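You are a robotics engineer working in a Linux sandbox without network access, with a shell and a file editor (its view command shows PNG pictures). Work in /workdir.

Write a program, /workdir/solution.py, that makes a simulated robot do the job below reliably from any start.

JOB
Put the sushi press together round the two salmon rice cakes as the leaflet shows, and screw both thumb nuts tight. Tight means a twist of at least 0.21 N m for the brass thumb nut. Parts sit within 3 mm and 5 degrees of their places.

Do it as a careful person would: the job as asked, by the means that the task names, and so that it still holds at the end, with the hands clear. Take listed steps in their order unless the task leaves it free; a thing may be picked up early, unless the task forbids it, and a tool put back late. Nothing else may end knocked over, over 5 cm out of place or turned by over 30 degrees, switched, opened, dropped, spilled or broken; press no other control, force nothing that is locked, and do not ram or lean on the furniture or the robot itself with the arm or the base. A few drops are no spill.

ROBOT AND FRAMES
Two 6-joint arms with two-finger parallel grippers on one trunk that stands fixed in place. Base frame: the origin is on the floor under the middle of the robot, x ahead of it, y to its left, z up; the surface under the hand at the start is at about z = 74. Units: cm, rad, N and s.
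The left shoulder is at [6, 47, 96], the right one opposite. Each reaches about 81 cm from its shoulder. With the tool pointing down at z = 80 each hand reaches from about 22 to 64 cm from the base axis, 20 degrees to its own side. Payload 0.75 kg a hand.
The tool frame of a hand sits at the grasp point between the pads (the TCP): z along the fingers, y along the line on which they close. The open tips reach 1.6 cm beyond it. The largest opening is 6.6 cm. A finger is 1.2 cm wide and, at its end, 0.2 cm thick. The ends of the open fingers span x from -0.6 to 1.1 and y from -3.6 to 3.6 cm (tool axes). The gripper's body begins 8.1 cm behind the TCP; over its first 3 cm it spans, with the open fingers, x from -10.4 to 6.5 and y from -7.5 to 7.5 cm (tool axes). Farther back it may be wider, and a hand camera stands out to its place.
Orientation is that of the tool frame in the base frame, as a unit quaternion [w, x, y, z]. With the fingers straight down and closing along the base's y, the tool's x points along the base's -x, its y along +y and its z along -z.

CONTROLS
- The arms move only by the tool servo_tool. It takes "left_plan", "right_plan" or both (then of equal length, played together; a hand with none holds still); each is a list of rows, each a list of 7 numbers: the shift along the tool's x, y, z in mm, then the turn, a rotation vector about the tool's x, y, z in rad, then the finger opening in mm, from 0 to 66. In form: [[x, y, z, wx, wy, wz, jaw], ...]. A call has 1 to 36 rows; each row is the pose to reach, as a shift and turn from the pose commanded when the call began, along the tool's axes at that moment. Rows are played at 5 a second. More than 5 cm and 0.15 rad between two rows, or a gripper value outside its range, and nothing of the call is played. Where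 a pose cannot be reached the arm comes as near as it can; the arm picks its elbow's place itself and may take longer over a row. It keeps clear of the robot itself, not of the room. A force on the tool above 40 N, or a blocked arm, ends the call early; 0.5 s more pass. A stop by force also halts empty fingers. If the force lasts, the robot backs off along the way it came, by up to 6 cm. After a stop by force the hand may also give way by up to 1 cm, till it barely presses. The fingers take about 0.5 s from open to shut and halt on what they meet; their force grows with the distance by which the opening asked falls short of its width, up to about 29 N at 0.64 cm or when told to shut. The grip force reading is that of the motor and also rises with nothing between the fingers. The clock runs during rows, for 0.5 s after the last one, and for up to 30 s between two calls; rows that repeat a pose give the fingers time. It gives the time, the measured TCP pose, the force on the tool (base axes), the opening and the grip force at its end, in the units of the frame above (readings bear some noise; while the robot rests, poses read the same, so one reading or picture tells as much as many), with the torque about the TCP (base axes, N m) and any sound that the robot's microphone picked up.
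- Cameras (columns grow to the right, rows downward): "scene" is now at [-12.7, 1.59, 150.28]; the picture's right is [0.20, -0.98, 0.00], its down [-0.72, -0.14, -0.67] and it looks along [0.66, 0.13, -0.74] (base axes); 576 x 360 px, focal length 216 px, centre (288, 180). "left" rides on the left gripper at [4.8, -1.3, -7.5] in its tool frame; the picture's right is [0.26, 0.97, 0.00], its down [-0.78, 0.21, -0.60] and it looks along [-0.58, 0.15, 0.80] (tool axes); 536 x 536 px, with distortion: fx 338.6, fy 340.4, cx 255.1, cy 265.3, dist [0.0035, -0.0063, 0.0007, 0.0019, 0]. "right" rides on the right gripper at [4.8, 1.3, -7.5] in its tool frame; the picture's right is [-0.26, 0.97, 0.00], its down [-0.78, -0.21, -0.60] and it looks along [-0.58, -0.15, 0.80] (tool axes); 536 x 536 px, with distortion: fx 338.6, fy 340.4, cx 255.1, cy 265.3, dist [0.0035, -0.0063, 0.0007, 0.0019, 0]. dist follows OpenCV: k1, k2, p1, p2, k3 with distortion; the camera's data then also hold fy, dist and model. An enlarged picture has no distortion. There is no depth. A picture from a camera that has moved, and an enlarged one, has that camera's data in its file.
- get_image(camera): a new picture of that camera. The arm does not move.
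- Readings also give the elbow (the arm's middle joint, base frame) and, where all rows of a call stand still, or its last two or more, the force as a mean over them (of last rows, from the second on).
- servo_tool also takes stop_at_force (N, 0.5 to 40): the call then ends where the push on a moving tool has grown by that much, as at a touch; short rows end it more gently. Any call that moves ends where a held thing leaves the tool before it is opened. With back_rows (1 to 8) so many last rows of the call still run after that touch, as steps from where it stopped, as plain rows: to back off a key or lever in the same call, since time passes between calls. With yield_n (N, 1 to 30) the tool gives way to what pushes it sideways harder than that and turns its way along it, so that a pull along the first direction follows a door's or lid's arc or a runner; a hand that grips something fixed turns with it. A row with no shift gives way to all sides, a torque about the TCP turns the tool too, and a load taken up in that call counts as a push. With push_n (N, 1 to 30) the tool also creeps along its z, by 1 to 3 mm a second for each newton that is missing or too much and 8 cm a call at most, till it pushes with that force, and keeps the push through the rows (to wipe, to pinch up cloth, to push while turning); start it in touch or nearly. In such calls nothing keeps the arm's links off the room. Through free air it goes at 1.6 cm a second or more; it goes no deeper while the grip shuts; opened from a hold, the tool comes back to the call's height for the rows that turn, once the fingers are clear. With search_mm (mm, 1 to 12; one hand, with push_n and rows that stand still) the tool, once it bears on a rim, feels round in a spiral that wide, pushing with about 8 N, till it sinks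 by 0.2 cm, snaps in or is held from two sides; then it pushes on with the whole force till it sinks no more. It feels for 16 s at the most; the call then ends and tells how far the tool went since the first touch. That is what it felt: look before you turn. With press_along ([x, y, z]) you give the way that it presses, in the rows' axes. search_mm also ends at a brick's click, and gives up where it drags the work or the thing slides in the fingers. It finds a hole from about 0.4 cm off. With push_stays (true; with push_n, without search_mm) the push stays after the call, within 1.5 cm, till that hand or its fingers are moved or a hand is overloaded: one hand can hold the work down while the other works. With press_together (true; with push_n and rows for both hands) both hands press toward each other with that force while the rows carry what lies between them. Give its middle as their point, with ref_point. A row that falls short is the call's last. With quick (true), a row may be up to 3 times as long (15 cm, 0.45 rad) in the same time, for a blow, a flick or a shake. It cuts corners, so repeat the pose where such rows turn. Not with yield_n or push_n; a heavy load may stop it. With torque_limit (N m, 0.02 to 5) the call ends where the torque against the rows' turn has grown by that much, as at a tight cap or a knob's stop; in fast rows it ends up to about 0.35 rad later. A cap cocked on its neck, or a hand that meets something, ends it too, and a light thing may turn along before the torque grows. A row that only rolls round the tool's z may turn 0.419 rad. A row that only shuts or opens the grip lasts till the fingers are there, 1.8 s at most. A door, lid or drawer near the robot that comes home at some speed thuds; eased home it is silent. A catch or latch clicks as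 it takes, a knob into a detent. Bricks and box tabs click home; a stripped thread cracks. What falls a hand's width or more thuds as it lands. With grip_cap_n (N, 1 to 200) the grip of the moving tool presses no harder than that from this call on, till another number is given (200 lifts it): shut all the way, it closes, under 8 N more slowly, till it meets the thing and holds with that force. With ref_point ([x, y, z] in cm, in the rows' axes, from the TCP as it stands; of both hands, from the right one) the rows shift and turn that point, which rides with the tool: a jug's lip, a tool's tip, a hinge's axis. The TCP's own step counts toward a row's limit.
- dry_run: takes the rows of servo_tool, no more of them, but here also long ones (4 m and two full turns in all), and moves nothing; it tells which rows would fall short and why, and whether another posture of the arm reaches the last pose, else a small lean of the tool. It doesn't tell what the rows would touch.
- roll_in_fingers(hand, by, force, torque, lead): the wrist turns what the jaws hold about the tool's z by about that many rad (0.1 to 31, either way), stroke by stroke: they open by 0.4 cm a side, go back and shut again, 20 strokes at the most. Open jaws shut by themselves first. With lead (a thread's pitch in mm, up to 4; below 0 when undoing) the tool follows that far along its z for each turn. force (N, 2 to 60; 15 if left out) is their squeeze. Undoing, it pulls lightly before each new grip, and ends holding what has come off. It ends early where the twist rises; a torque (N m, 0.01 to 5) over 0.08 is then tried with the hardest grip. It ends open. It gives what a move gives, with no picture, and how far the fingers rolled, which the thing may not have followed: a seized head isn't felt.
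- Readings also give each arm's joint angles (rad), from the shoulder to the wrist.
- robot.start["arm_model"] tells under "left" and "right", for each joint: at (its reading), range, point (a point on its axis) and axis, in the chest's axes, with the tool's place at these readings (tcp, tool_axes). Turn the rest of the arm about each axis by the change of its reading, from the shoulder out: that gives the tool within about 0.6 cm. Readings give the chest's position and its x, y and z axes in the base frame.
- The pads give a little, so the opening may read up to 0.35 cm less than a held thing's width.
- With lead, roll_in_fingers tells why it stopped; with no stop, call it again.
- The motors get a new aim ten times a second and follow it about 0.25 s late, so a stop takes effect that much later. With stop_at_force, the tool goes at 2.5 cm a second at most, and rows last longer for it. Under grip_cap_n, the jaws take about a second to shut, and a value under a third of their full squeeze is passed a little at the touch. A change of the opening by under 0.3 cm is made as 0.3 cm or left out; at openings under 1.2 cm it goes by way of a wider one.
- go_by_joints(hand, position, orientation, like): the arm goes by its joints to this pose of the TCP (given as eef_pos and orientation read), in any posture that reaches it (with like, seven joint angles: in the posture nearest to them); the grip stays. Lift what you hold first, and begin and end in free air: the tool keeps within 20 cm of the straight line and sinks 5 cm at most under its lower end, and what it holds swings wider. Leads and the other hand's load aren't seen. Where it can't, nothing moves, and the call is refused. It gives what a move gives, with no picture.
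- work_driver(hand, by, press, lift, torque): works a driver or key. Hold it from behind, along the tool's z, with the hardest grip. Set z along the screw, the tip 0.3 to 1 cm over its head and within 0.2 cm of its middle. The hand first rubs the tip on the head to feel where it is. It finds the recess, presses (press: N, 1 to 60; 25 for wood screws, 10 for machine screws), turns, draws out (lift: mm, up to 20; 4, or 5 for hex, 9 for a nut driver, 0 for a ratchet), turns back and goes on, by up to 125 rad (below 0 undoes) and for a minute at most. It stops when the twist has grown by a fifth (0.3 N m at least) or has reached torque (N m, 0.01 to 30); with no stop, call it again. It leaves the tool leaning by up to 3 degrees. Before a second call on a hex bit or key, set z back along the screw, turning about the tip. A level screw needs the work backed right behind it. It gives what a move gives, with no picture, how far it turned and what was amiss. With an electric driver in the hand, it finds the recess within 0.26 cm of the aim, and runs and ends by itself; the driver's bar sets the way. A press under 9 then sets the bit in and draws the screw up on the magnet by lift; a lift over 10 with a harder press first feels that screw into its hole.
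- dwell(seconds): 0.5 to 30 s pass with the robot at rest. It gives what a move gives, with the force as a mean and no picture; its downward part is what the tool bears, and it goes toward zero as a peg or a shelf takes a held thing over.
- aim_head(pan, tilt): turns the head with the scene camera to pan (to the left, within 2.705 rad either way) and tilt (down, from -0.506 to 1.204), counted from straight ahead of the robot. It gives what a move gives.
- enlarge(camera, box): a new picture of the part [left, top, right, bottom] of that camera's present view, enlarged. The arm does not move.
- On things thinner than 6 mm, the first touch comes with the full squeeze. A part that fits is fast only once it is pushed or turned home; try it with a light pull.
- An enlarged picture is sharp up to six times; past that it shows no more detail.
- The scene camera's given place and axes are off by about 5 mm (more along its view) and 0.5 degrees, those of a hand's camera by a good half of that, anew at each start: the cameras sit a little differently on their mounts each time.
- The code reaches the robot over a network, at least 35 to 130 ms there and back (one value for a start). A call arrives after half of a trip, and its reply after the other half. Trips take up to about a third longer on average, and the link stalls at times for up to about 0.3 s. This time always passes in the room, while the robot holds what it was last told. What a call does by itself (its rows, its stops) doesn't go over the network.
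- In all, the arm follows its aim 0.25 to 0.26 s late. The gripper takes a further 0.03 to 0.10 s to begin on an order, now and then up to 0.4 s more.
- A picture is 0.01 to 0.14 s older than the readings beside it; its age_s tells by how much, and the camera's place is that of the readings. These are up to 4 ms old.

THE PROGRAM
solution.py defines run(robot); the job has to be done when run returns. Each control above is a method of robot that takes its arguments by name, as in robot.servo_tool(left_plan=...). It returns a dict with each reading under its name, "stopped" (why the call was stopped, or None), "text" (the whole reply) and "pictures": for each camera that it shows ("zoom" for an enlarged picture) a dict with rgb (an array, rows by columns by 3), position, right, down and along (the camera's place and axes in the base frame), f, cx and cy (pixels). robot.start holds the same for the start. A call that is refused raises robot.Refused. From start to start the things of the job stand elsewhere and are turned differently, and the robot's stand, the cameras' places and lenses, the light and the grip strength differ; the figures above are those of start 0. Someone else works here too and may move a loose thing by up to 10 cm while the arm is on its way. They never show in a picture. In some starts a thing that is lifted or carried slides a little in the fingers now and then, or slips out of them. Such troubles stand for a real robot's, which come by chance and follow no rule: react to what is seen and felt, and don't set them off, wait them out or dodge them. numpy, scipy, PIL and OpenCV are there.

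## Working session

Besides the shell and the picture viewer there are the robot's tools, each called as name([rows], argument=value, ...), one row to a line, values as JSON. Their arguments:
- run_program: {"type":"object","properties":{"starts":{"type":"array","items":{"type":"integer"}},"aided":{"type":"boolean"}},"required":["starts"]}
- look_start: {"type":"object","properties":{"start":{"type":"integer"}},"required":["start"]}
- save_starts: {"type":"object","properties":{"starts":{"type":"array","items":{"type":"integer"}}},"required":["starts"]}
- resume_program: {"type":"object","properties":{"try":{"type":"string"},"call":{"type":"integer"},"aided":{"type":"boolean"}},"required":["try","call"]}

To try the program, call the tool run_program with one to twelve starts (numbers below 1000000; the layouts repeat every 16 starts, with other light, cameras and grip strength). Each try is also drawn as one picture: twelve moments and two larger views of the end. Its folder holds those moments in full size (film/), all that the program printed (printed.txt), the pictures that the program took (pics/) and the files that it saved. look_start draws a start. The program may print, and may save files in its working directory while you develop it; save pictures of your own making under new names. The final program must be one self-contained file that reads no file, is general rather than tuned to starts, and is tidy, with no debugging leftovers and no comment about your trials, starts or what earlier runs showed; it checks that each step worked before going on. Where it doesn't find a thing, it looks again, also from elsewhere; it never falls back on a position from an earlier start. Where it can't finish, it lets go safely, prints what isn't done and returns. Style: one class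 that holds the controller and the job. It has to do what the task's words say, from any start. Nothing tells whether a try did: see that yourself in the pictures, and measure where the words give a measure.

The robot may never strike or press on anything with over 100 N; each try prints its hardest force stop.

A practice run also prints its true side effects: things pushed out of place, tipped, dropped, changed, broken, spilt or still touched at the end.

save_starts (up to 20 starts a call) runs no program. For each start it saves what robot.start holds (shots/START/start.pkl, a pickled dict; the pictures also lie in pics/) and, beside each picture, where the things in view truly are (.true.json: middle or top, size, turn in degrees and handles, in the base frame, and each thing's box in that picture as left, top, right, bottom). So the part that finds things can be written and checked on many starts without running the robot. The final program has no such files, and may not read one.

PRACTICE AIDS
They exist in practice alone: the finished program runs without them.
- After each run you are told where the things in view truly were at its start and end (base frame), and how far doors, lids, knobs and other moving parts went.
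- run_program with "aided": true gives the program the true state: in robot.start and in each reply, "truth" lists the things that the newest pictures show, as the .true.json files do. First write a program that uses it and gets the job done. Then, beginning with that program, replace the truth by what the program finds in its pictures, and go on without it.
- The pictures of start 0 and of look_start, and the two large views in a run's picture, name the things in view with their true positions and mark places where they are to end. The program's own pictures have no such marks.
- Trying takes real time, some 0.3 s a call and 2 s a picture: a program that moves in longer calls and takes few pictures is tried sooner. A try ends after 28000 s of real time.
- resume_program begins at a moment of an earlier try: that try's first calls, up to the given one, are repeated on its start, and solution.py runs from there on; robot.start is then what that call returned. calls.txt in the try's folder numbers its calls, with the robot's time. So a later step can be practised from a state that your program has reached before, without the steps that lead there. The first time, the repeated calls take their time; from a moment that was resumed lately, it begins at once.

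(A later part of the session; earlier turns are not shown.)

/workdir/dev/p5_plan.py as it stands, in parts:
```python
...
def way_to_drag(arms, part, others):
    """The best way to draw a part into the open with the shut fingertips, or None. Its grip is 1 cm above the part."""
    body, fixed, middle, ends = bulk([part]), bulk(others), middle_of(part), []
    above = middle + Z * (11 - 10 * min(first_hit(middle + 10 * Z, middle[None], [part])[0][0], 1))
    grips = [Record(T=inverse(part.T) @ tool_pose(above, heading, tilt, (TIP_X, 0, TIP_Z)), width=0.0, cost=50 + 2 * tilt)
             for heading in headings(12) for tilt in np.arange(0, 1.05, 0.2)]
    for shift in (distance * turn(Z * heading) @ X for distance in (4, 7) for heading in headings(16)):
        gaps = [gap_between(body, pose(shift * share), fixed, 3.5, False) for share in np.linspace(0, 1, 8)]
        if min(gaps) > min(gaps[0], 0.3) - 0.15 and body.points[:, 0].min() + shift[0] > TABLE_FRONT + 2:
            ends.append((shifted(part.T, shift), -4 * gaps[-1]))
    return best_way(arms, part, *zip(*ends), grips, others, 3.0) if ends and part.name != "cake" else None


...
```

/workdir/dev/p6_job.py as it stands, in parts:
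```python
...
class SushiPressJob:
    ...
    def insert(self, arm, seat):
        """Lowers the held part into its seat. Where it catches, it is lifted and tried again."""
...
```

run_program(starts=[200,201,202], aided=true)

```text
start 200: the program ran to its end; ended at 149 s after 79 calls; force stops 0; side effects: none; picture: runs/034_start200/film.png
truly, at the start (base frame, cm): sushi press base middle [56.8, 5.6, 80.3], turned -101.0 degrees; long slotted board middle [41.9, 31.6, 76.4], turned -58.0 degrees; salmon rice cake middle [35.0, -7.0, 76.4], turned -93.0 degrees; pressing block middle [46.0, -18.2, 75.8], turned -89.0 degrees; long slotted board middle [50.9, 33.8, 76.4], turned -83.0 degrees; salmon rice cake middle [34.0, -14.9, 76.4], turned -100.0 degrees; pressing block middle [54.1, -16.0, 75.8], turned -116.0 degrees; short slotted board middle [64.2, 38.3, 76.1], turned -10.0 degrees; short slotted board middle [65.4, 30.8, 76.1], turned -6.0 degrees; short slotted board middle [59.6, 25.8, 76.1], turned 3.0 degrees; clamp bar middle [43.2, 3.8, 74.8], turned -88.0 degrees; brass thumb nut middle [63.0, -16.9, 74.8], turned 90.0 degrees; brass thumb nut middle [71.7, -22.9, 74.8], turned 53.0 degrees; blue oblong platter middle [34.5, -11.0, 74.4], turned -97.0 degrees
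truly, at the end (base frame, cm): sushi press base middle [56.8, 5.6, 80.3], turned -101.0 degrees; long slotted board middle [41.9, 31.6, 76.4], turned -58.0 degrees; salmon rice cake middle [35.0, -7.0, 76.4], turned -93.0 degrees; pressing block middle [46.2, -24.6, 75.8], turned -89.0 degrees; long slotted board middle [50.9, 33.8, 76.4], turned -83.0 degrees; salmon rice cake middle [34.0, -14.9, 76.4], turned -100.0 degrees; pressing block middle [54.1, -16.0, 75.8], turned -116.0 degrees; short slotted board middle [64.2, 38.3, 76.1], turned -10.0 degrees; short slotted board middle [65.4, 30.8, 76.1], turned -6.0 degrees; short slotted board middle [59.6, 25.8, 76.1], turned 3.0 degrees; clamp bar middle [43.3, 5.8, 74.8], turned -88.0 degrees; brass thumb nut middle [62.4, -18.7, 75.4], turned 163.0 degrees; brass thumb nut middle [71.7, -22.9, 74.8], turned 53.0 degrees

start 201: the program ran to its end; ended at 150 s after 78 calls; force stops 0; side effects: none; picture: runs/034_start201/film.png
truly, at the start (base frame, cm): sushi press base middle [58.5, 4.5, 80.3], turned -60.0 degrees; long slotted board middle [33.9, 32.0, 76.4], turned -85.0 degrees; salmon rice cake middle [40.5, -18.7, 76.4], turned -67.0 degrees; pressing block middle [54.0, -17.0, 75.8], turned -98.0 degrees; long slotted board middle [41.1, 29.6, 76.4], turned -82.0 degrees; salmon rice cake middle [43.0, -26.2, 76.4], turned -74.0 degrees; pressing block middle [55.5, -25.4, 75.8], turned -79.0 degrees; short slotted board middle [56.1, 39.1, 76.1], turned -1.0 degrees; short slotted board middle [66.3, 23.1, 76.1], turned 3.0 degrees; short slotted board middle [51.1, 31.4, 76.1], turned -11.0 degrees; clamp bar middle [40.0, 4.5, 74.8], turned -77.0 degrees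; brass thumb nut middle [62.7, -16.1, 74.8], turned 113.0 degrees; brass thumb nut middle [68.7, -18.9, 74.8], turned 64.0 degrees; blue oblong platter middle [41.7, -22.4, 74.4], turned -71.0 degrees
truly, at the end (base frame, cm): sushi press base middle [58.5, 4.5, 80.3], turned -60.0 degrees; long slotted board middle [33.9, 32.0, 76.4], turned -85.0 degrees; salmon rice cake middle [40.5, -18.7, 76.4], turned -67.0 degrees; pressing block middle [52.5, -15.3, 75.8], turned -98.0 degrees; long slotted board middle [41.1, 29.6, 76.4], turned -82.0 degrees; salmon rice cake middle [43.0, -26.2, 76.4], turned -74.0 degrees; pressing block middle [55.5, -25.4, 75.8], turned -79.0 degrees; short slotted board middle [56.1, 39.1, 76.1], turned -1.0 degrees; short slotted board middle [66.3, 23.1, 76.1], turned 3.0 degrees; short slotted board middle [51.1, 31.4, 76.1], turned -11.0 degrees; clamp bar middle [31.2, 1.4, 74.8], turned -78.0 degrees; brass thumb nut middle [62.8, -16.1, 74.8], turned 107.0 degrees; brass thumb nut middle [68.7, -18.9, 74.8], turned 64.0 degrees; blue oblong platter middle [41.7, -22.4, 74.4], turned -71.0 degrees

start 202: the program ran to its end; ended at 139 s after 74 calls; force stops 0; side effects: none; picture: runs/034_start202/film.png
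truly, at the start (base frame, cm): sushi press base middle [57.2, 4.4, 80.3], turned -94.0 degrees; long slotted board middle [43.5, 36.7, 76.4], turned -99.0 degrees; salmon rice cake middle [37.1, -17.0, 76.4], turned -68.0 degrees; pressing block middle [51.5, -16.6, 75.8], turned -66.0 degrees; long slotted board middle [49.9, 35.0, 76.4], turned -92.0 degrees; salmon rice cake middle [39.5, -24.6, 76.4], turned -75.0 degrees; pressing block middle [57.9, -26.4, 75.8], turned -70.0 degrees; short slotted board middle [63.4, 37.2, 76.1], turned -6.0 degrees; short slotted board middle [61.4, 22.5, 76.1], turned 16.0 degrees; short slotted board middle [58.8, 31.0, 76.1], turned -6.0 degrees; clamp bar middle [40.2, 7.4, 74.8], turned -66.0 degrees; brass thumb nut middle [64.5, -15.8, 74.8], turned 89.0 degrees; brass thumb nut middle [71.3, -21.2, 74.8], turned 73.0 degrees; blue oblong platter middle [38.3, -20.8, 74.4], turned -72.0 degrees
truly, at the end (base frame, cm): sushi press base middle [57.2, 4.4, 80.3], turned -94.0 degrees; long slotted board middle [43.5, 36.7, 76.4], turned -99.0 degrees; salmon rice cake middle [37.1, -17.0, 76.4], turned -68.0 degrees; pressing block middle [49.3, -19.1, 75.8], turned -66.0 degrees; long slotted board middle [49.9, 35.0, 76.4], turned -92.0 degrees; salmon rice cake middle [39.5, -24.6, 76.4], turned -75.0 degrees; pressing block middle [57.9, -26.4, 75.8], turned -70.0 degrees; short slotted board middle [63.4, 37.2, 76.1], turned -6.0 degrees; short slotted board middle [61.4, 22.5, 76.1], turned 16.0 degrees; short slotted board middle [58.8, 31.0, 76.1], turned -6.0 degrees; clamp bar middle [40.5, 11.6, 74.8], turned -66.0 degrees; brass thumb nut middle [64.4, -18.5, 74.8], turned 90.0 degrees; brass thumb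 nut middle [71.3, -21.2, 74.8], turned 73.0 degrees; blue oblong platter middle [38.3, -20.8, 74.4], turned -72.0 degrees
```

```bash
cd /workdir/dev; for s in 200 201 202; do grep -A22 "\] DRAG " ../runs/034_start$s/notes.txt | grep "DRAG\|TROUB\|mv .* \(1[0-9]\|2[0-9]\) want \[[-0-9. ]* -0\.[0-9]*\]" | sed 's/ t=[0-9]* w=[0-9]*//; s/  */ /g' | cut -c1-200; grep "DRAGGED\|TROUB" ../runs/034_start$s/notes.txt | cut -c1-200; done
```

```text
[10] DRAG bar left [0. 4. 0.] tilt 11.459 [([43.2, 3.8, 74.8], -88.0, 0)]
[23] mv l 11 want [ 0. 4. -0.7] err [-0.17 -0.91 0.74] [-1. -0.7 -0.4] F [ 4. -7. 4.]
[35] DRAG block right [ 0. -7. 0.] tilt 0.0 [([46.0, -18.2, 75.8], -89.0, 0), ([54.1, -16.0, 75.8], -116.0, 0)]
[48] mv r 17 want [ 0. -7. -0.7] err [0.13 0.58 0.73] [ 0.7 -0.7 0.3] F [4. 4. 4.]
[55] DRAGGED [([46.2, -24.6, 75.8], -89.0, 0), ([54.1, -16.0, 75.8], -116.0, 0)]
[55] DRAG nut right [ 0. -4. 0.] tilt 34.377 [([63.0, -16.9, 74.8], 90.0, 0), ([71.7, -22.9, 74.8], 53.0, 0)]
[67] mv r 11 want [ 0. -4. -0.7] err [-0.03 -0.29 -0.46] [-0.1 0.4 -0.5] F [ 6. 3. -4.]
[35 t=64 w=52] DRAGGED [([43.3, 5.8, 74.8], -88.0, 0)]
[55 t=100 w=65] DRAGGED [([46.2, -24.6, 75.8], -89.0, 0), ([54.1, -16.0, 75.8], -116.0, 0)]
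[79 t=149 w=89] DRAGGED [([62.4, -18.7, 75.4], 163.0, 90), ([71.7, -22.9, 74.8], 53.0, 0)]
[10] DRAG bar left [-6.47 -2.68 0. ] tilt 11.459 [([40.0, 4.5, 74.8], -77.0, 0)]
[33] DRAG block right [-2.83 2.83 0. ] tilt 11.459 [([54.0, -17.0, 75.8], -98.0, 0), ([55.5, -25.4, 75.8], -79.0, 0)]
[53] DRAGGED [([52.5, -15.3, 75.8], -98.0, 0), ([55.5, -25.4, 75.8], -79.0, 0)]
[53] DRAG nut right [ 0. -7. 0.] tilt 34.377 [([62.7, -16.1, 74.8], 113.0, 0), ([68.7, -18.9, 74.8], 64.0, 0)]
[66] mv r 17 want [ 0. -7. -0.7] err [-0.07 -0.2 -0.34] [ 0. 0.4 -0.5] F [ 6. 3. -3.]
[33 t=70 w=51] DRAGGED [([31.2, 1.4, 74.8], -78.0, 0)]
[53 t=103 w=63] DRAGGED [([52.5, -15.3, 75.8], -98.0, 0), ([55.5, -25.4, 75.8], -79.0, 0)]
[78 t=150 w=85] DRAGGED [([62.8, -16.1, 74.8], 107.0, 0), ([68.7, -18.9, 74.8], 64.0, 0)]
[10] DRAG bar left [0. 7. 0.] tilt 0.0 [([40.2, 7.4, 74.8], -66.0, 0)]
[23] mv l 17 want [ 0. 7. -0.7] err [ 0.05 -0.68 0.77] [-0.9 -0.5 -0.4] F [ 3. -6. 3.]
[35] DRAG block right [-2.83 -2.83 0. ] tilt 11.459 [([51.5, -16.6, 75.8], -66.0, 0), ([57.9, -26.4, 75.8], -70.0, 0)]
[55] DRAGGED [([49.3, -19.1, 75.8], -66.0, 0), ([57.9, -26.4, 75.8], -70.0, 0)]
[55] DRAG nut right [ 0. -4. 0.] tilt 34.377 [([64.5, -15.8, 74.8], 89.0, 0), ([71.3, -21.2, 74.8], 73.0, 0)]
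[67] mv r 11 want [ 0. -4. -0.7] err [-0.11 0.97 0.68] [ 0.4 -0.6 0.6] F [7. 5. 1.]
[74] DRAGGED [([64.4, -18.5, 74.8], 90.0, 0), ([71.3, -21.2, 74.8], 73.0, 0)]
[35 t=70 w=56] DRAGGED [([40.5, 11.6, 74.8], -66.0, 0)]
[55 t=107 w=69] DRAGGED [([49.3, -19.1, 75.8], -66.0, 0), ([57.9, -26.4, 75.8], -70.0, 0)]
[74 t=138 w=84] DRAGGED [([64.4, -18.5, 74.8], 90.0, 0), ([71.3, -21.2, 74.8], 73.0, 0)]
```

```bash
cd /workdir/dev; sed -i 's/for distance in (4, 7) for heading/for distance in (5, 8) for heading/' p5_plan.py; grep -n "^\[12[2-4][0-9] " ../runs/031_start33/notes.txt | sed 's/ t=[0-9]* w=[0-9]*//; s/  */ /g' | cut -c1-200 | tail -32; ls ../runs/031_start33/snap | grep "^12[34]"
```

```text
1045:[1220] mv l 1 want [-0.14 0.06 -0.3 ] err [ 0.14 -0.05 0.29] [-0.5 -0.1 0.2] F [-4. 2. 10.]
1046:[1221] mv l 1 want [0. 0. 0.] err [ 0. -0.01 0. ] [0.2 0. 0.1] F [-2. 2. 6.]
1047:[1223] mv l 2 want [ 0.11 -0.02 0.37] err [-0.09 0.06 -0.26] [ 0.1 0.2 -0. ] F [-1. 0. -3.]
1048:[1224] mv l 2 want [ 0.26 -0.04 0.83] err [-0.12 -0.02 -0.24] [ 0. 0.3 -0.1] F [ 1. -1. -3.]
1049:[1225] mv l 3 want [0.42 0.05 1.19] err [-0.08 0.09 -0.15] [0. 0.2 0.1] F [ 1. -1. -2.]
1050:[1226] mv l 4 want [ 0.67 -0.03 2.05] err [-0.02 0.02 -0.26] [0.1 0.2 0.1] F [ 0. 0. -3.]
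1051:[1227] mv l 26 want [-19.7 31.82 22.07] err [ 0.06 -0.06 0.13] [-0.1 -0. -0.1] F [2. 0. 1.]
1052:[1232] scan 15 ca0.00 ca0.00 lo0.00 nu0.82 []
1053:[1232] way nut None
1054:[1232] relay ('left', np.float64(6.626864070147835), array([ 28., -16., 74.]))
1055:[1232] >> put_down 
1056:[1232] >> take 
1057:[1233] mv l 27 want [ 17.72 -37.24 -17.05] err [-0.32 -0.08 -0.29] [ 0.3 0.4 -0.3] F [-5. 5. -0.]
1058:[1234] look l hand [-0.1 0.08 0.06] [ 0. -0.5 0.1] 
1059:[1235] mv l 4 want [ 0.4 1.5 -4.76] err [-0.13 0.07 -0.03] [ 0.1 -0. 0. ] F [ 1. -2. 2.]
1060:[1236] look l hand [-0. -0. 0.04] [ 0. -0.2 0. ] nu0.7
1061:[1238] look l hand [-0.01 0.03 0.01] [-0. -0.1 0. ] part [ 0.01 0.02 -0. ] [ 0. -0. 0.] 0.68 69 obs [0.01 0.01 0. ] [0. 0. 0.] nu0.7
1062:[1240] mv l 5 want [ 0.2 1.7 -2.68] err [ 0. 0.05 -0.12] [-0. 0.4 -0. ] F [ 4. -3. -1.]
1063:[1240] >> lower left 
1064:[1241] mv l 1 want [-0.01 0.23 -0.3 ] err [-0.13 0.09 -0.3 ] [-0. 0.1 0.3] F [ 6. -6. -4.]
1065:[1242] mv l 1 want [ 0.13 -0.09 0.2 ] err [0.04 0.09 0. ] [ 0.1 -0.1 -0. ] F [ 3. -3. -3.]
1066:[1243] grip left 2.7
1067:[1244] grip left 2.7
1068:[1246] look l hand [ 0.02 -0.01 -0.02] [ 0.1 0. -0.1] part [-0.02 0.15 0.02] [ 4.6 0. -0. ] 0.76 37 obs [-0. -0.01 0. ] [ 0. 0. -0.] 
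1069:[1247] mv l 3 want [0. 0. 1.5] err [-0.06 0.08 -0.37] [-0. -0.2 0.1] F [ 6. -6. -4.]
1070:[1247] TROUBLE the left hand cannot reach ['fill', 'put_down', 'set_down', 'travel', 'move', 'follow', 'commands_for']
1071:[1247] >> free_hand right
1072:[1248] >> free_hand left
1073:[1249] grip left 2.7
1232.pkl
1234.pkl
1236.pkl
1238.pkl
1246.pkl
```

```bash
cd /workdir; cat > /tmp/stub_late.py <<'EOF'
import sys; sys.path.insert(0,'/workdir/dev')
import devjob
devjob.LATE=True; devjob.DROPS=[[('long board',2),('cake',2),('short board',3)],[('block',2),('bar',1),('nut',2)]]
from devjob import run
EOF
cp /tmp/stub_late.py solution.py; cat dev/rep.sh; df -h /workdir | tail -1
```

```text
#!/bin/bash
# rep.sh NNN: summary of each try of a run
for d in /workdir/runs/$1*; do echo "== $(basename $d) $(tail -1 $d/notes.txt) $(tail -1 $d/printed.txt | cut -c1-80)"; grep "TROUBLE\|TILTED\|TEXT\|EXC\|REFUSED\|Error" $d/notes.txt | grep -v "TEXT [a-z_]* \(left\|right\) joints allow[^|]*\(|[^|]*joints allow[^|]*\)\?$" | sed 's/ t=[0-9]* w=[0-9]*//; s/| \(left\|right\) joints allow[^|]*//g' | cut -c1-${2:-230}; done
/dev/vda        252G   17G   65G  20% /
```

run_program(starts=[32,34,35,36,37,38,39,41,203,204,205,206], aided=true)

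```text
start 32: the program ran to its end; ended at 1609 s after 1078 calls; force stops 0; side effects: none; picture: runs/035_start32/film.png
truly, at the start (base frame, cm): sushi press base middle [56.8, 3.0, 80.3], turned -90.0 degrees; long slotted board middle [41.0, 29.4, 76.4], turned -117.0 degrees; salmon rice cake middle [42.7, -20.0, 76.4], turned -61.0 degrees; pressing block middle [55.6, -15.0, 75.8], turned -94.0 degrees; long slotted board middle [51.6, 31.5, 76.4], turned -92.0 degrees; salmon rice cake middle [46.1, -27.3, 76.4], turned -68.0 degrees; pressing block middle [55.6, -26.6, 75.8], turned -86.0 degrees; short slotted board middle [66.2, 41.6, 76.1], turned 10.0 degrees; short slotted board middle [60.9, 33.8, 76.1], turned 13.0 degrees; short slotted board middle [60.8, 28.1, 76.1], turned -3.0 degrees; clamp bar middle [42.5, 5.4, 74.8], turned -104.0 degrees; brass thumb nut middle [62.1, -17.7, 74.8], turned 89.0 degrees; brass thumb nut middle [64.9, -24.7, 74.8], turned 55.0 degrees; blue oblong platter middle [44.4, -23.7, 74.4], turned -65.0 degrees
truly, at the end (base frame, cm): sushi press base middle [32.6, 0.9, 80.3], turned -92.0 degrees; long slotted board middle [35.8, 0.8, 78.2], turned 88.0 degrees; pressing block middle [32.7, 4.1, 81.4], turned -92.0 degrees; long slotted board middle [29.4, 1.1, 78.2], turned -92.0 degrees; pressing block middle [32.4, -2.3, 81.4], turned -2.0 degrees; short slotted board middle [32.4, -5.5, 78.5], turned -2.0 degrees; short slotted board middle [32.6, 0.9, 78.5], turned -2.0 degrees; short slotted board middle [32.8, 7.3, 78.5], turned -2.0 degrees; clamp bar middle [32.6, 0.9, 84.0], turned -92.0 degrees; brass thumb nut middle [33.0, 12.1, 85.7], turned -3.0 degrees; brass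 thumb nut middle [32.2, -10.3, 85.7], turned 109.0 degrees; blue oblong platter middle [44.4, -23.7, 74.4], turned -65.0 degrees
Trouble: practice drop of long board.
Trouble: practice drop of bar.
The press is together, and both nuts are tight.

start 34: the program ran to its end; ended at 2608 s after 1515 calls; force stops 0; side effects: none; picture: runs/035_start34/film.png
truly, at the start (base frame, cm): sushi press base middle [57.9, 5.5, 80.3], turned -77.0 degrees; long slotted board middle [44.5, 28.2, 76.4], turned -88.0 degrees; salmon rice cake middle [42.2, -16.6, 76.4], turned -104.0 degrees; pressing block middle [54.9, -13.8, 75.8], turned -94.0 degrees; long slotted board middle [49.3, 33.2, 76.4], turned -88.0 degrees; salmon rice cake middle [39.8, -24.2, 76.4], turned -111.0 degrees; pressing block middle [55.9, -24.4, 75.8], turned -93.0 degrees; short slotted board middle [64.6, 41.6, 76.1], turned -5.0 degrees; short slotted board middle [63.9, 36.4, 76.1], turned 2.0 degrees; short slotted board middle [65.6, 23.0, 76.1], turned -2.0 degrees; clamp bar middle [42.4, 3.4, 74.8], turned -99.0 degrees; brass thumb nut middle [62.9, -16.2, 74.8], turned 104.0 degrees; brass thumb nut middle [62.6, -27.5, 74.8], turned 107.0 degrees; blue oblong platter middle [41.0, -20.4, 74.4], turned -108.0 degrees
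truly, at the end (base frame, cm): sushi press base middle [33.3, 4.4, 80.3], turned -92.0 degrees; long slotted board middle [36.5, 4.4, 78.2], turned -92.0 degrees; pressing block middle [33.3, 7.6, 81.4], turned -91.0 degrees; long slotted board middle [30.0, 4.6, 78.2], turned 89.0 degrees; pressing block middle [33.1, 1.3, 81.4], turned -91.0 degrees; short slotted board middle [33.3, 4.5, 78.5], turned -2.0 degrees; short slotted board middle [33.4, 10.9, 78.5], turned -2.0 degrees; short slotted board middle [33.1, -1.9, 78.5], turned -1.0 degrees; clamp bar middle [33.2, 4.4, 84.0], turned -92.0 degrees; brass thumb nut middle [33.6, 15.6, 85.7], turned 83.0 degrees; brass thumb nut middle [33.0, -6.8, 85.7], turned 133.0 degrees; blue oblong platter middle [41.0, -20.4, 74.4], turned -108.0 degrees
Trouble: practice drop of cake.
Trouble: the long board is not where it was.
Trouble: practice drop of bar.
The press is together, and both nuts are tight.

start 35: the program ran to its end; ended at 6322 s after 3244 calls; force stops 1, the hardest at 40 N; side effects: none; picture: runs/035_start35/film.png
truly, at the start (base frame, cm): sushi press base middle [57.3, 5.0, 80.3], turned -90.0 degrees; long slotted board middle [39.6, 26.5, 76.4], turned -83.0 degrees; salmon rice cake middle [38.2, -19.2, 76.4], turned -57.0 degrees; pressing block middle [55.0, -15.8, 75.8], turned -74.0 degrees; long slotted board middle [48.7, 34.0, 76.4], turned -108.0 degrees; salmon rice cake middle [42.1, -26.2, 76.4], turned -64.0 degrees; pressing block middle [54.6, -28.2, 75.8], turned -68.0 degrees; short slotted board middle [64.4, 42.3, 76.1], turned 20.0 degrees; short slotted board middle [67.4, 31.2, 76.1], turned 6.0 degrees; short slotted board middle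 [54.1, 21.4, 76.1], turned 5.0 degrees; clamp bar middle [43.6, 2.1, 74.8], turned -71.0 degrees; brass thumb nut middle [62.9, -17.9, 74.8], turned 113.0 degrees; brass thumb nut middle [64.4, -23.2, 74.8], turned 85.0 degrees; blue oblong platter middle [40.1, -22.7, 74.4], turned -61.0 degrees
truly, at the end (base frame, cm): sushi press base middle [37.1, -6.6, 80.3], turned -90.0 degrees; long slotted board middle [34.0, -6.6, 78.2], turned -90.0 degrees; salmon rice cake middle [37.0, -3.3, 78.0], turned -90.0 degrees; pressing block middle [37.1, -3.5, 81.4], turned -90.0 degrees; long slotted board middle [40.4, -6.6, 78.2], turned 90.0 degrees; pressing block middle [37.2, -9.8, 81.4], turned -89.0 degrees; short slotted board middle [37.2, -13.0, 78.5], turned 1.0 degrees; short slotted board middle [37.1, -0.2, 78.5], turned 0.0 degrees; short slotted board middle [37.1, -6.6, 78.5], turned 1.0 degrees; clamp bar middle [37.0, -6.4, 84.0], turned -90.0 degrees; brass thumb nut middle [37.1, 4.6, 85.7], turned 113.0 degrees; brass thumb nut middle [37.2, -17.8, 85.7], turned -2.0 degrees; blue oblong platter middle [40.9, -29.7, 74.4], turned -67.0 degrees
Trouble: practice drop of short board.
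Trouble: the left hand cannot reach.
Trouble: stopped in row 1 (right hand): the force on the tool passed its limit at 40 N (the readings are from after the stop); the commanded pose is now the measured one.
Trouble: the short board does not go in.
Trouble: the bar is not where it was.
Trouble: stopped in row 12 (left hand): the held thing left the tool; the commanded pose is now the measured one.
Trouble: practice drop of nut.
Trouble: the nut does not get tight.
Trouble: the nut does not get tight.
Trouble: the nut does not get tight.
Not done: tightening a nut

start 36: the program ran to its end; ended at 2163 s after 1399 calls; force stops 0; side effects: none; picture: runs/035_start36/film.png
truly, at the start (base frame, cm): sushi press base middle [56.0, 5.7, 80.3], turned -74.0 degrees; long slotted board middle [43.8, 34.4, 76.4], turned -78.0 degrees; salmon rice cake middle [46.5, -18.9, 76.4], turned -82.0 degrees; pressing block middle [55.9, -14.7, 75.8], turned -104.0 degrees; long slotted board middle [50.6, 31.2, 76.4], turned -86.0 degrees; salmon rice cake middle [47.1, -26.9, 76.4], turned -89.0 degrees; pressing block middle [57.9, -27.0, 75.8], turned -115.0 degrees; short slotted board middle [61.7, 38.1, 76.1], turned -15.0 degrees; short slotted board middle [65.1, 31.9, 76.1], turned 19.0 degrees; short slotted board middle [61.3, 24.6, 76.1], turned 14.0 degrees; clamp bar middle [40.2, 8.6, 74.8], turned -81.0 degrees; brass thumb nut middle [64.4, -13.8, 74.8], turned 68.0 degrees; brass thumb nut middle [64.6, -22.3, 74.8], turned 76.0 degrees; blue oblong platter middle [46.8, -22.9, 74.4], turned -86.0 degrees
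truly, at the end (base frame, cm): sushi press base middle [31.3, 0.9, 80.3], turned -90.0 degrees; long slotted board middle [34.5, 0.9, 78.2], turned 90.0 degrees; pressing block middle [31.2, 4.1, 81.4], turned -90.0 degrees; long slotted board middle [28.1, 1.0, 78.2], turned 90.0 degrees; pressing block middle [31.2, -2.3, 81.4], turned -90.0 degrees; short slotted board middle [31.3, 0.9, 78.5], turned -1.0 degrees; short slotted board middle [31.2, -5.4, 78.5], turned 0.0 degrees; short slotted board middle [31.3, 7.4, 78.5], turned -1.0 degrees; clamp bar middle [31.2, 1.0, 84.0], turned -90.0 degrees; brass thumb nut middle [31.2, -10.3, 85.7], turned 128.0 degrees; brass thumb nut middle [31.4, 12.1, 85.7], turned 23.0 degrees; blue oblong platter middle [46.8, -22.9, 74.4], turned -86.0 degrees
Trouble: practice drop of cake.
Trouble: stopped in row 4 (right hand): the held thing left the tool; the commanded pose is now the measured one.
The press is together, and both nuts are tight.

start 37: the program ran to its end; ended at 2177 s after 1433 calls; force stops 0; side effects: none; picture: runs/035_start37/film.png
truly, at the start (base frame, cm): sushi press base middle [55.8, 4.6, 80.3], turned -85.0 degrees; long slotted board middle [37.1, 33.7, 76.4], turned -102.0 degrees; salmon rice cake middle [43.7, -21.4, 76.4], turned -72.0 degrees; pressing block middle [56.2, -14.3, 75.8], turned -82.0 degrees; long slotted board middle [48.7, 32.0, 76.4], turned -102.0 degrees; salmon rice cake middle [45.6, -29.1, 76.4], turned -79.0 degrees; pressing block middle [58.0, -28.2, 75.8], turned -97.0 degrees; short slotted board middle [63.5, 42.0, 76.1], turned 34.0 degrees; short slotted board middle [69.3, 34.2, 76.1], turned 5.0 degrees; short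 slotted board middle [60.0, 24.1, 76.1], turned 30.0 degrees; clamp bar middle [39.9, 8.9, 74.8], turned -76.0 degrees; brass thumb nut middle [62.3, -16.0, 74.8], turned 101.0 degrees; brass thumb nut middle [67.6, -23.1, 74.8], turned 63.0 degrees
truly, at the end (base frame, cm): sushi press base middle [32.1, 0.7, 80.3], turned -94.0 degrees; long slotted board middle [28.9, 0.9, 78.2], turned -94.0 degrees; pressing block middle [32.4, 3.9, 81.4], turned -95.0 degrees; long slotted board middle [35.3, 0.4, 78.2], turned -94.0 degrees; pressing block middle [31.8, -2.5, 81.4], turned -94.0 degrees; short slotted board middle [32.1, 0.6, 78.5], turned -5.0 degrees; short slotted board middle [32.6, 7.1, 78.5], turned -4.0 degrees; short slotted board middle [31.6, -5.8, 78.5], turned 176.0 degrees; clamp bar middle [32.0, 0.7, 84.0], turned -94.0 degrees; brass thumb nut middle [33.0, 11.9, 85.7], turned 109.0 degrees; brass thumb nut middle [31.2, -10.5, 85.7], turned 112.0 degrees; blue oblong platter middle [44.6, -25.2, 74.4], turned -76.0 degrees
Trouble: practice drop of short board.
Trouble: practice drop of block.
The press is together, and both nuts are tight.

start 38: the program ran to its end; ended at 1722 s after 1117 calls; force stops 0; side effects: none; picture: runs/035_start38/film.png
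truly, at the start (base frame, cm): sushi press base middle [57.4, 5.8, 80.3], turned -84.0 degrees; long slotted board middle [41.0, 31.6, 76.4], turned -66.0 degrees; salmon rice cake middle [35.1, -14.6, 76.4], turned -97.0 degrees; pressing block middle [46.0, -16.8, 75.8], turned -125.0 degrees; long slotted board middle [50.2, 33.5, 76.4], turned -83.0 degrees; salmon rice cake middle [33.6, -22.4, 76.4], turned -104.0 degrees; pressing block middle [55.2, -22.4, 75.8], turned -104.0 degrees; short slotted board middle [65.9, 39.6, 76.1], turned 4.0 degrees; short slotted board middle [65.3, 31.6, 76.1], turned -15.0 degrees; short slotted board middle [59.2, 25.7, 76.1], turned 15.0 degrees; clamp bar middle [40.7, 4.9, 74.8], turned -72.0 degrees; brass thumb nut middle [62.1, -19.2, 74.8], turned 93.0 degrees; brass thumb nut middle [61.9, -26.3, 74.8], turned 92.0 degrees; blue oblong platter middle [34.4, -18.5, 74.4], turned -101.0 degrees
truly, at the end (base frame, cm): sushi press base middle [36.2, 7.3, 80.3], turned -67.0 degrees; long slotted board middle [33.2, 6.0, 78.2], turned -67.0 degrees; pressing block middle [34.9, 10.2, 81.4], turned -67.0 degrees; long slotted board middle [39.1, 8.6, 78.2], turned -67.0 degrees; pressing block middle [37.4, 4.4, 81.4], turned -66.0 degrees; short slotted board middle [33.6, 13.1, 78.5], turned 23.0 degrees; short slotted board middle [38.7, 1.4, 78.5], turned 23.0 degrees; short slotted board middle [36.2, 7.3, 78.5], turned 24.0 degrees; clamp bar middle [36.3, 7.2, 84.0], turned -67.0 degrees; brass thumb nut middle [31.8, 17.6, 85.7], turned -49.0 degrees; brass thumb nut middle [40.6, -3.0, 85.7], turned 109.0 degrees; blue oblong platter middle [34.4, -18.5, 74.4], turned -101.0 degrees
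Trouble: practice drop of cake.
Trouble: practice drop of nut.
The press is together, and both nuts are tight.

start 39: the program ran to its end; ended at 1840 s after 1219 calls; force stops 0; side effects: none; picture: runs/035_start39/film.png
truly, at the start (base frame, cm): sushi press base middle [53.2, 4.8, 80.3], turned -89.0 degrees; long slotted board middle [35.6, 30.7, 76.4], turned -124.0 degrees; salmon rice cake middle [39.8, -16.1, 76.4], turned -91.0 degrees; pressing block middle [54.4, -15.2, 75.8], turned -87.0 degrees; long slotted board middle [49.3, 32.9, 76.4], turned -90.0 degrees; salmon rice cake middle [39.1, -24.0, 76.4], turned -98.0 degrees; pressing block middle [58.5, -25.4, 75.8], turned -96.0 degrees; short slotted board middle [72.4, 35.6, 76.1], turned -36.0 degrees; short slotted board middle [57.8, 37.4, 76.1], turned -20.0 degrees; short slotted board middle [61.4, 24.2, 76.1], turned 17.0 degrees; clamp bar middle [42.0, 4.9, 74.8], turned -95.0 degrees; brass thumb nut middle [63.6, -13.5, 74.8], turned 114.0 degrees; brass thumb nut middle [64.8, -24.6, 74.8], turned 111.0 degrees; blue oblong platter middle [39.4, -20.0, 74.4], turned -95.0 degrees
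truly, at the end (base frame, cm): sushi press base middle [32.4, 4.1, 80.3], turned -92.0 degrees; long slotted board middle [35.6, 4.0, 78.2], turned 88.0 degrees; pressing block middle [32.4, 7.3, 81.4], turned -92.0 degrees; long slotted board middle [29.2, 4.2, 78.2], turned -92.0 degrees; pressing block middle [32.2, 0.9, 81.4], turned -92.0 degrees; short slotted board middle [32.2, -2.3, 78.5], turned -2.0 degrees; short slotted board middle [32.4, 4.1, 78.5], turned -2.0 degrees; short slotted board middle [32.6, 10.5, 78.5], turned -2.0 degrees; clamp bar middle [32.3, 4.1, 84.0], turned -92.0 degrees; brass thumb nut middle [32.1, -7.1, 85.7], turned 143.0 degrees; brass thumb nut middle [32.7, 15.2, 85.7], turned 94.0 degrees; blue oblong platter middle [39.4, -20.0, 74.4], turned -95.0 degrees
Trouble: practice drop of short board.
Trouble: practice drop of block.
The press is together, and both nuts are tight.

start 41: the program ran to its end; ended at 1684 s after 1099 calls; force stops 0; side effects: none; picture: runs/035_start41/film.png
truly, at the start (base frame, cm): sushi press base middle [58.5, 4.5, 80.3], turned -60.0 degrees; long slotted board middle [33.9, 32.0, 76.4], turned -85.0 degrees; salmon rice cake middle [40.5, -18.7, 76.4], turned -67.0 degrees; pressing block middle [54.0, -17.0, 75.8], turned -98.0 degrees; long slotted board middle [41.1, 29.6, 76.4], turned -82.0 degrees; salmon rice cake middle [43.0, -26.2, 76.4], turned -74.0 degrees; pressing block middle [55.5, -25.4, 75.8], turned -79.0 degrees; short slotted board middle [56.1, 39.1, 76.1], turned -1.0 degrees; short slotted board middle [66.3, 23.1, 76.1], turned 3.0 degrees; short slotted board middle [51.1, 31.4, 76.1], turned -11.0 degrees; clamp bar middle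 [40.0, 4.5, 74.8], turned -77.0 degrees; brass thumb nut middle [62.7, -16.1, 74.8], turned 113.0 degrees; brass thumb nut middle [68.7, -18.9, 74.8], turned 64.0 degrees; blue oblong platter middle [41.7, -22.4, 74.4], turned -71.0 degrees
truly, at the end (base frame, cm): sushi press base middle [31.5, 1.5, 80.3], turned -92.0 degrees; long slotted board middle [34.7, 1.4, 78.2], turned -92.0 degrees; pressing block middle [31.7, 4.8, 81.4], turned -93.0 degrees; long slotted board middle [28.3, 1.7, 78.2], turned -92.0 degrees; pressing block middle [31.3, -1.7, 81.4], turned -2.0 degrees; short slotted board middle [31.7, 8.0, 78.5], turned -2.0 degrees; short slotted board middle [31.2, -4.9, 78.5], turned -2.0 degrees; short slotted board middle [31.4, 1.5, 78.5], turned -2.0 degrees; clamp bar middle [31.5, 1.5, 84.0], turned -92.0 degrees; brass thumb nut middle [31.9, 12.7, 85.7], turned 154.0 degrees; brass thumb nut middle [31.0, -9.7, 85.7], turned 20.0 degrees; blue oblong platter middle [41.7, -22.4, 74.4], turned -71.0 degrees
Trouble: practice drop of long board.
Trouble: practice drop of block.
Trouble: stopped in row 6 (left hand): the held thing left the tool; the commanded pose is now the measured one.
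Trouble: the nut is not where it was.
The press is together, and both nuts are tight.

start 203: the program ran to its end; ended at 1778 s after 1174 calls; force stops 0; side effects: none; picture: runs/035_start203/film.png
truly, at the start (base frame, cm): sushi press base middle [57.3, 4.3, 80.3], turned -85.0 degrees; long slotted board middle [43.6, 31.8, 76.4], turned -73.0 degrees; salmon rice cake middle [44.7, -20.9, 76.4], turned -108.0 degrees; pressing block middle [54.3, -16.7, 75.8], turned -99.0 degrees; long slotted board middle [52.0, 34.5, 76.4], turned -93.0 degrees; salmon rice cake middle [41.7, -28.4, 76.4], turned -115.0 degrees; pressing block middle [55.5, -28.4, 75.8], turned -110.0 degrees; short slotted board middle [61.4, 43.2, 76.1], turned 5.0 degrees; short slotted board middle [60.6, 33.8, 76.1], turned -28.0 degrees; short slotted board middle [61.0, 26.7, 76.1], turned 14.0 degrees; clamp bar middle [44.0, 8.6, 74.8], turned -103.0 degrees; brass thumb nut middle [64.4, -17.0, 74.8], turned 86.0 degrees; brass thumb nut middle [71.3, -26.1, 74.8], turned 91.0 degrees; blue oblong platter middle [43.2, -24.6, 74.4], turned -112.0 degrees
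truly, at the end (base frame, cm): sushi press base middle [31.0, 0.6, 80.3], turned -91.0 degrees; long slotted board middle [27.8, 0.7, 78.2], turned -91.0 degrees; pressing block middle [30.9, 3.7, 81.4], turned -91.0 degrees; long slotted board middle [34.2, 0.6, 78.2], turned -91.0 degrees; pressing block middle [30.9, -2.7, 81.4], turned -91.0 degrees; short slotted board middle [31.0, 0.6, 78.5], turned -1.0 degrees; short slotted board middle [31.1, 7.0, 78.5], turned -1.0 degrees; short slotted board middle [30.9, -5.8, 78.5], turned -1.0 degrees; clamp bar middle [30.9, 0.6, 84.0], turned -91.0 degrees; brass thumb nut middle [31.1, 11.8, 85.7], turned 80.0 degrees; brass thumb nut middle [30.8, -10.6, 85.7], turned 50.0 degrees; blue oblong platter middle [43.2, -24.6, 74.4], turned -112.0 degrees
Trouble: practice drop of cake.
Trouble: practice drop of block.
Trouble: the bar is not where it was.
The press is together, and both nuts are tight.

start 204: the simulator could not run this start; take another

start 205: the program ran to its end; ended at 1685 s after 1053 calls; force stops 0; side effects: none; picture: runs/035_start205/film.png
truly, at the start (base frame, cm): sushi press base middle [58.1, 6.6, 80.3], turned -104.0 degrees; long slotted board middle [33.9, 25.6, 76.4], turned -94.0 degrees; salmon rice cake middle [40.5, -19.4, 76.4], turned -89.0 degrees; pressing block middle [53.0, -16.8, 75.8], turned -82.0 degrees; long slotted board middle [48.0, 32.0, 76.4], turned -65.0 degrees; salmon rice cake middle [40.1, -27.4, 76.4], turned -96.0 degrees; pressing block middle [54.7, -27.5, 75.8], turned -61.0 degrees; short slotted board middle [53.1, 42.9, 76.1], turned -1.0 degrees; short slotted board middle [62.7, 33.8, 76.1],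 turned 21.0 degrees; short slotted board middle [62.9, 28.0, 76.1], turned 9.0 degrees; clamp bar middle [39.8, 6.4, 74.8], turned -92.0 degrees; brass thumb nut middle [64.3, -14.2, 74.8], turned 120.0 degrees; brass thumb nut middle [62.8, -24.8, 74.8], turned 67.0 degrees; blue oblong platter middle [40.3, -23.4, 74.4], turned -93.0 degrees
truly, at the end (base frame, cm): 
Trouble: stopped in row 15 (left hand): the held thing left the tool; the commanded pose is now the measured one.
Trouble: practice drop of cake.
Trouble: the left hand cannot reach.
Trouble: the cake is not where it was.
Trouble: a cake is not to be found.
Trouble: practice drop of block.
Trouble: the block is not where it was.
Not done: fitting a block, fitting a bar, fitting a nut, fitting a nut

start 206: the program ran to its end; ended at 2235 s after 1354 calls; force stops 0; side effects: none; picture: runs/035_start206/film.png
truly, at the start (base frame, cm): sushi press base middle [57.4, 5.4, 80.3], turned -101.0 degrees; long slotted board middle [31.2, 23.6, 76.4], turned -122.0 degrees; salmon rice cake middle [43.3, -21.0, 76.4], turned -68.0 degrees; pressing block middle [55.0, -17.1, 75.8], turned -89.0 degrees; long slotted board middle [48.5, 30.0, 76.4], turned -76.0 degrees; salmon rice cake middle [45.8, -28.6, 76.4], turned -75.0 degrees; pressing block middle [56.6, -24.6, 75.8], turned -86.0 degrees; short slotted board middle [51.5, 42.9, 76.1], turned -13.0 degrees; short slotted board middle [58.2, 30.8, 76.1], turned 6.0 degrees; short slotted board middle [59.6, 23.1, 76.1], turned 10.0 degrees; clamp bar middle [39.1, 1.3, 74.8], turned -105.0 degrees; brass thumb nut middle [63.3, -17.7, 74.8], turned 122.0 degrees; brass thumb nut middle [64.0, -25.6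, 74.8], turned 103.0 degrees; blue oblong platter middle [44.5, -24.8, 74.4], turned -72.0 degrees
truly, at the end (base frame, cm): sushi press base middle [31.3, -0.3, 80.3], turned -92.0 degrees; long slotted board middle [34.4, -0.4, 78.2], turned -92.0 degrees; pressing block middle [31.3, 2.9, 81.4], turned -92.0 degrees; long slotted board middle [28.1, -0.1, 78.2], turned -92.0 degrees; pressing block middle [31.1, -3.4, 81.4], turned -92.0 degrees; short slotted board middle [31.3, -0.3, 78.5], turned -2.0 degrees; short slotted board middle [31.5, 6.1, 78.5], turned -2.0 degrees; short slotted board middle [31.1, -6.7, 78.5], turned -2.0 degrees; clamp bar middle [31.2, -0.3, 84.0], turned -92.0 degrees; brass thumb nut middle [31.7, 10.9, 85.7], turned 121.0 degrees; brass thumb nut middle [30.9, -11.4, 85.7], turned 107.0 degrees; blue oblong platter middle [44.6, -24.8, 74.4], turned -72.0 degrees
Trouble: practice drop of cake.
Trouble: the left hand cannot reach.
Trouble: practice drop of bar.
The press is together, and both nuts are tight.
```

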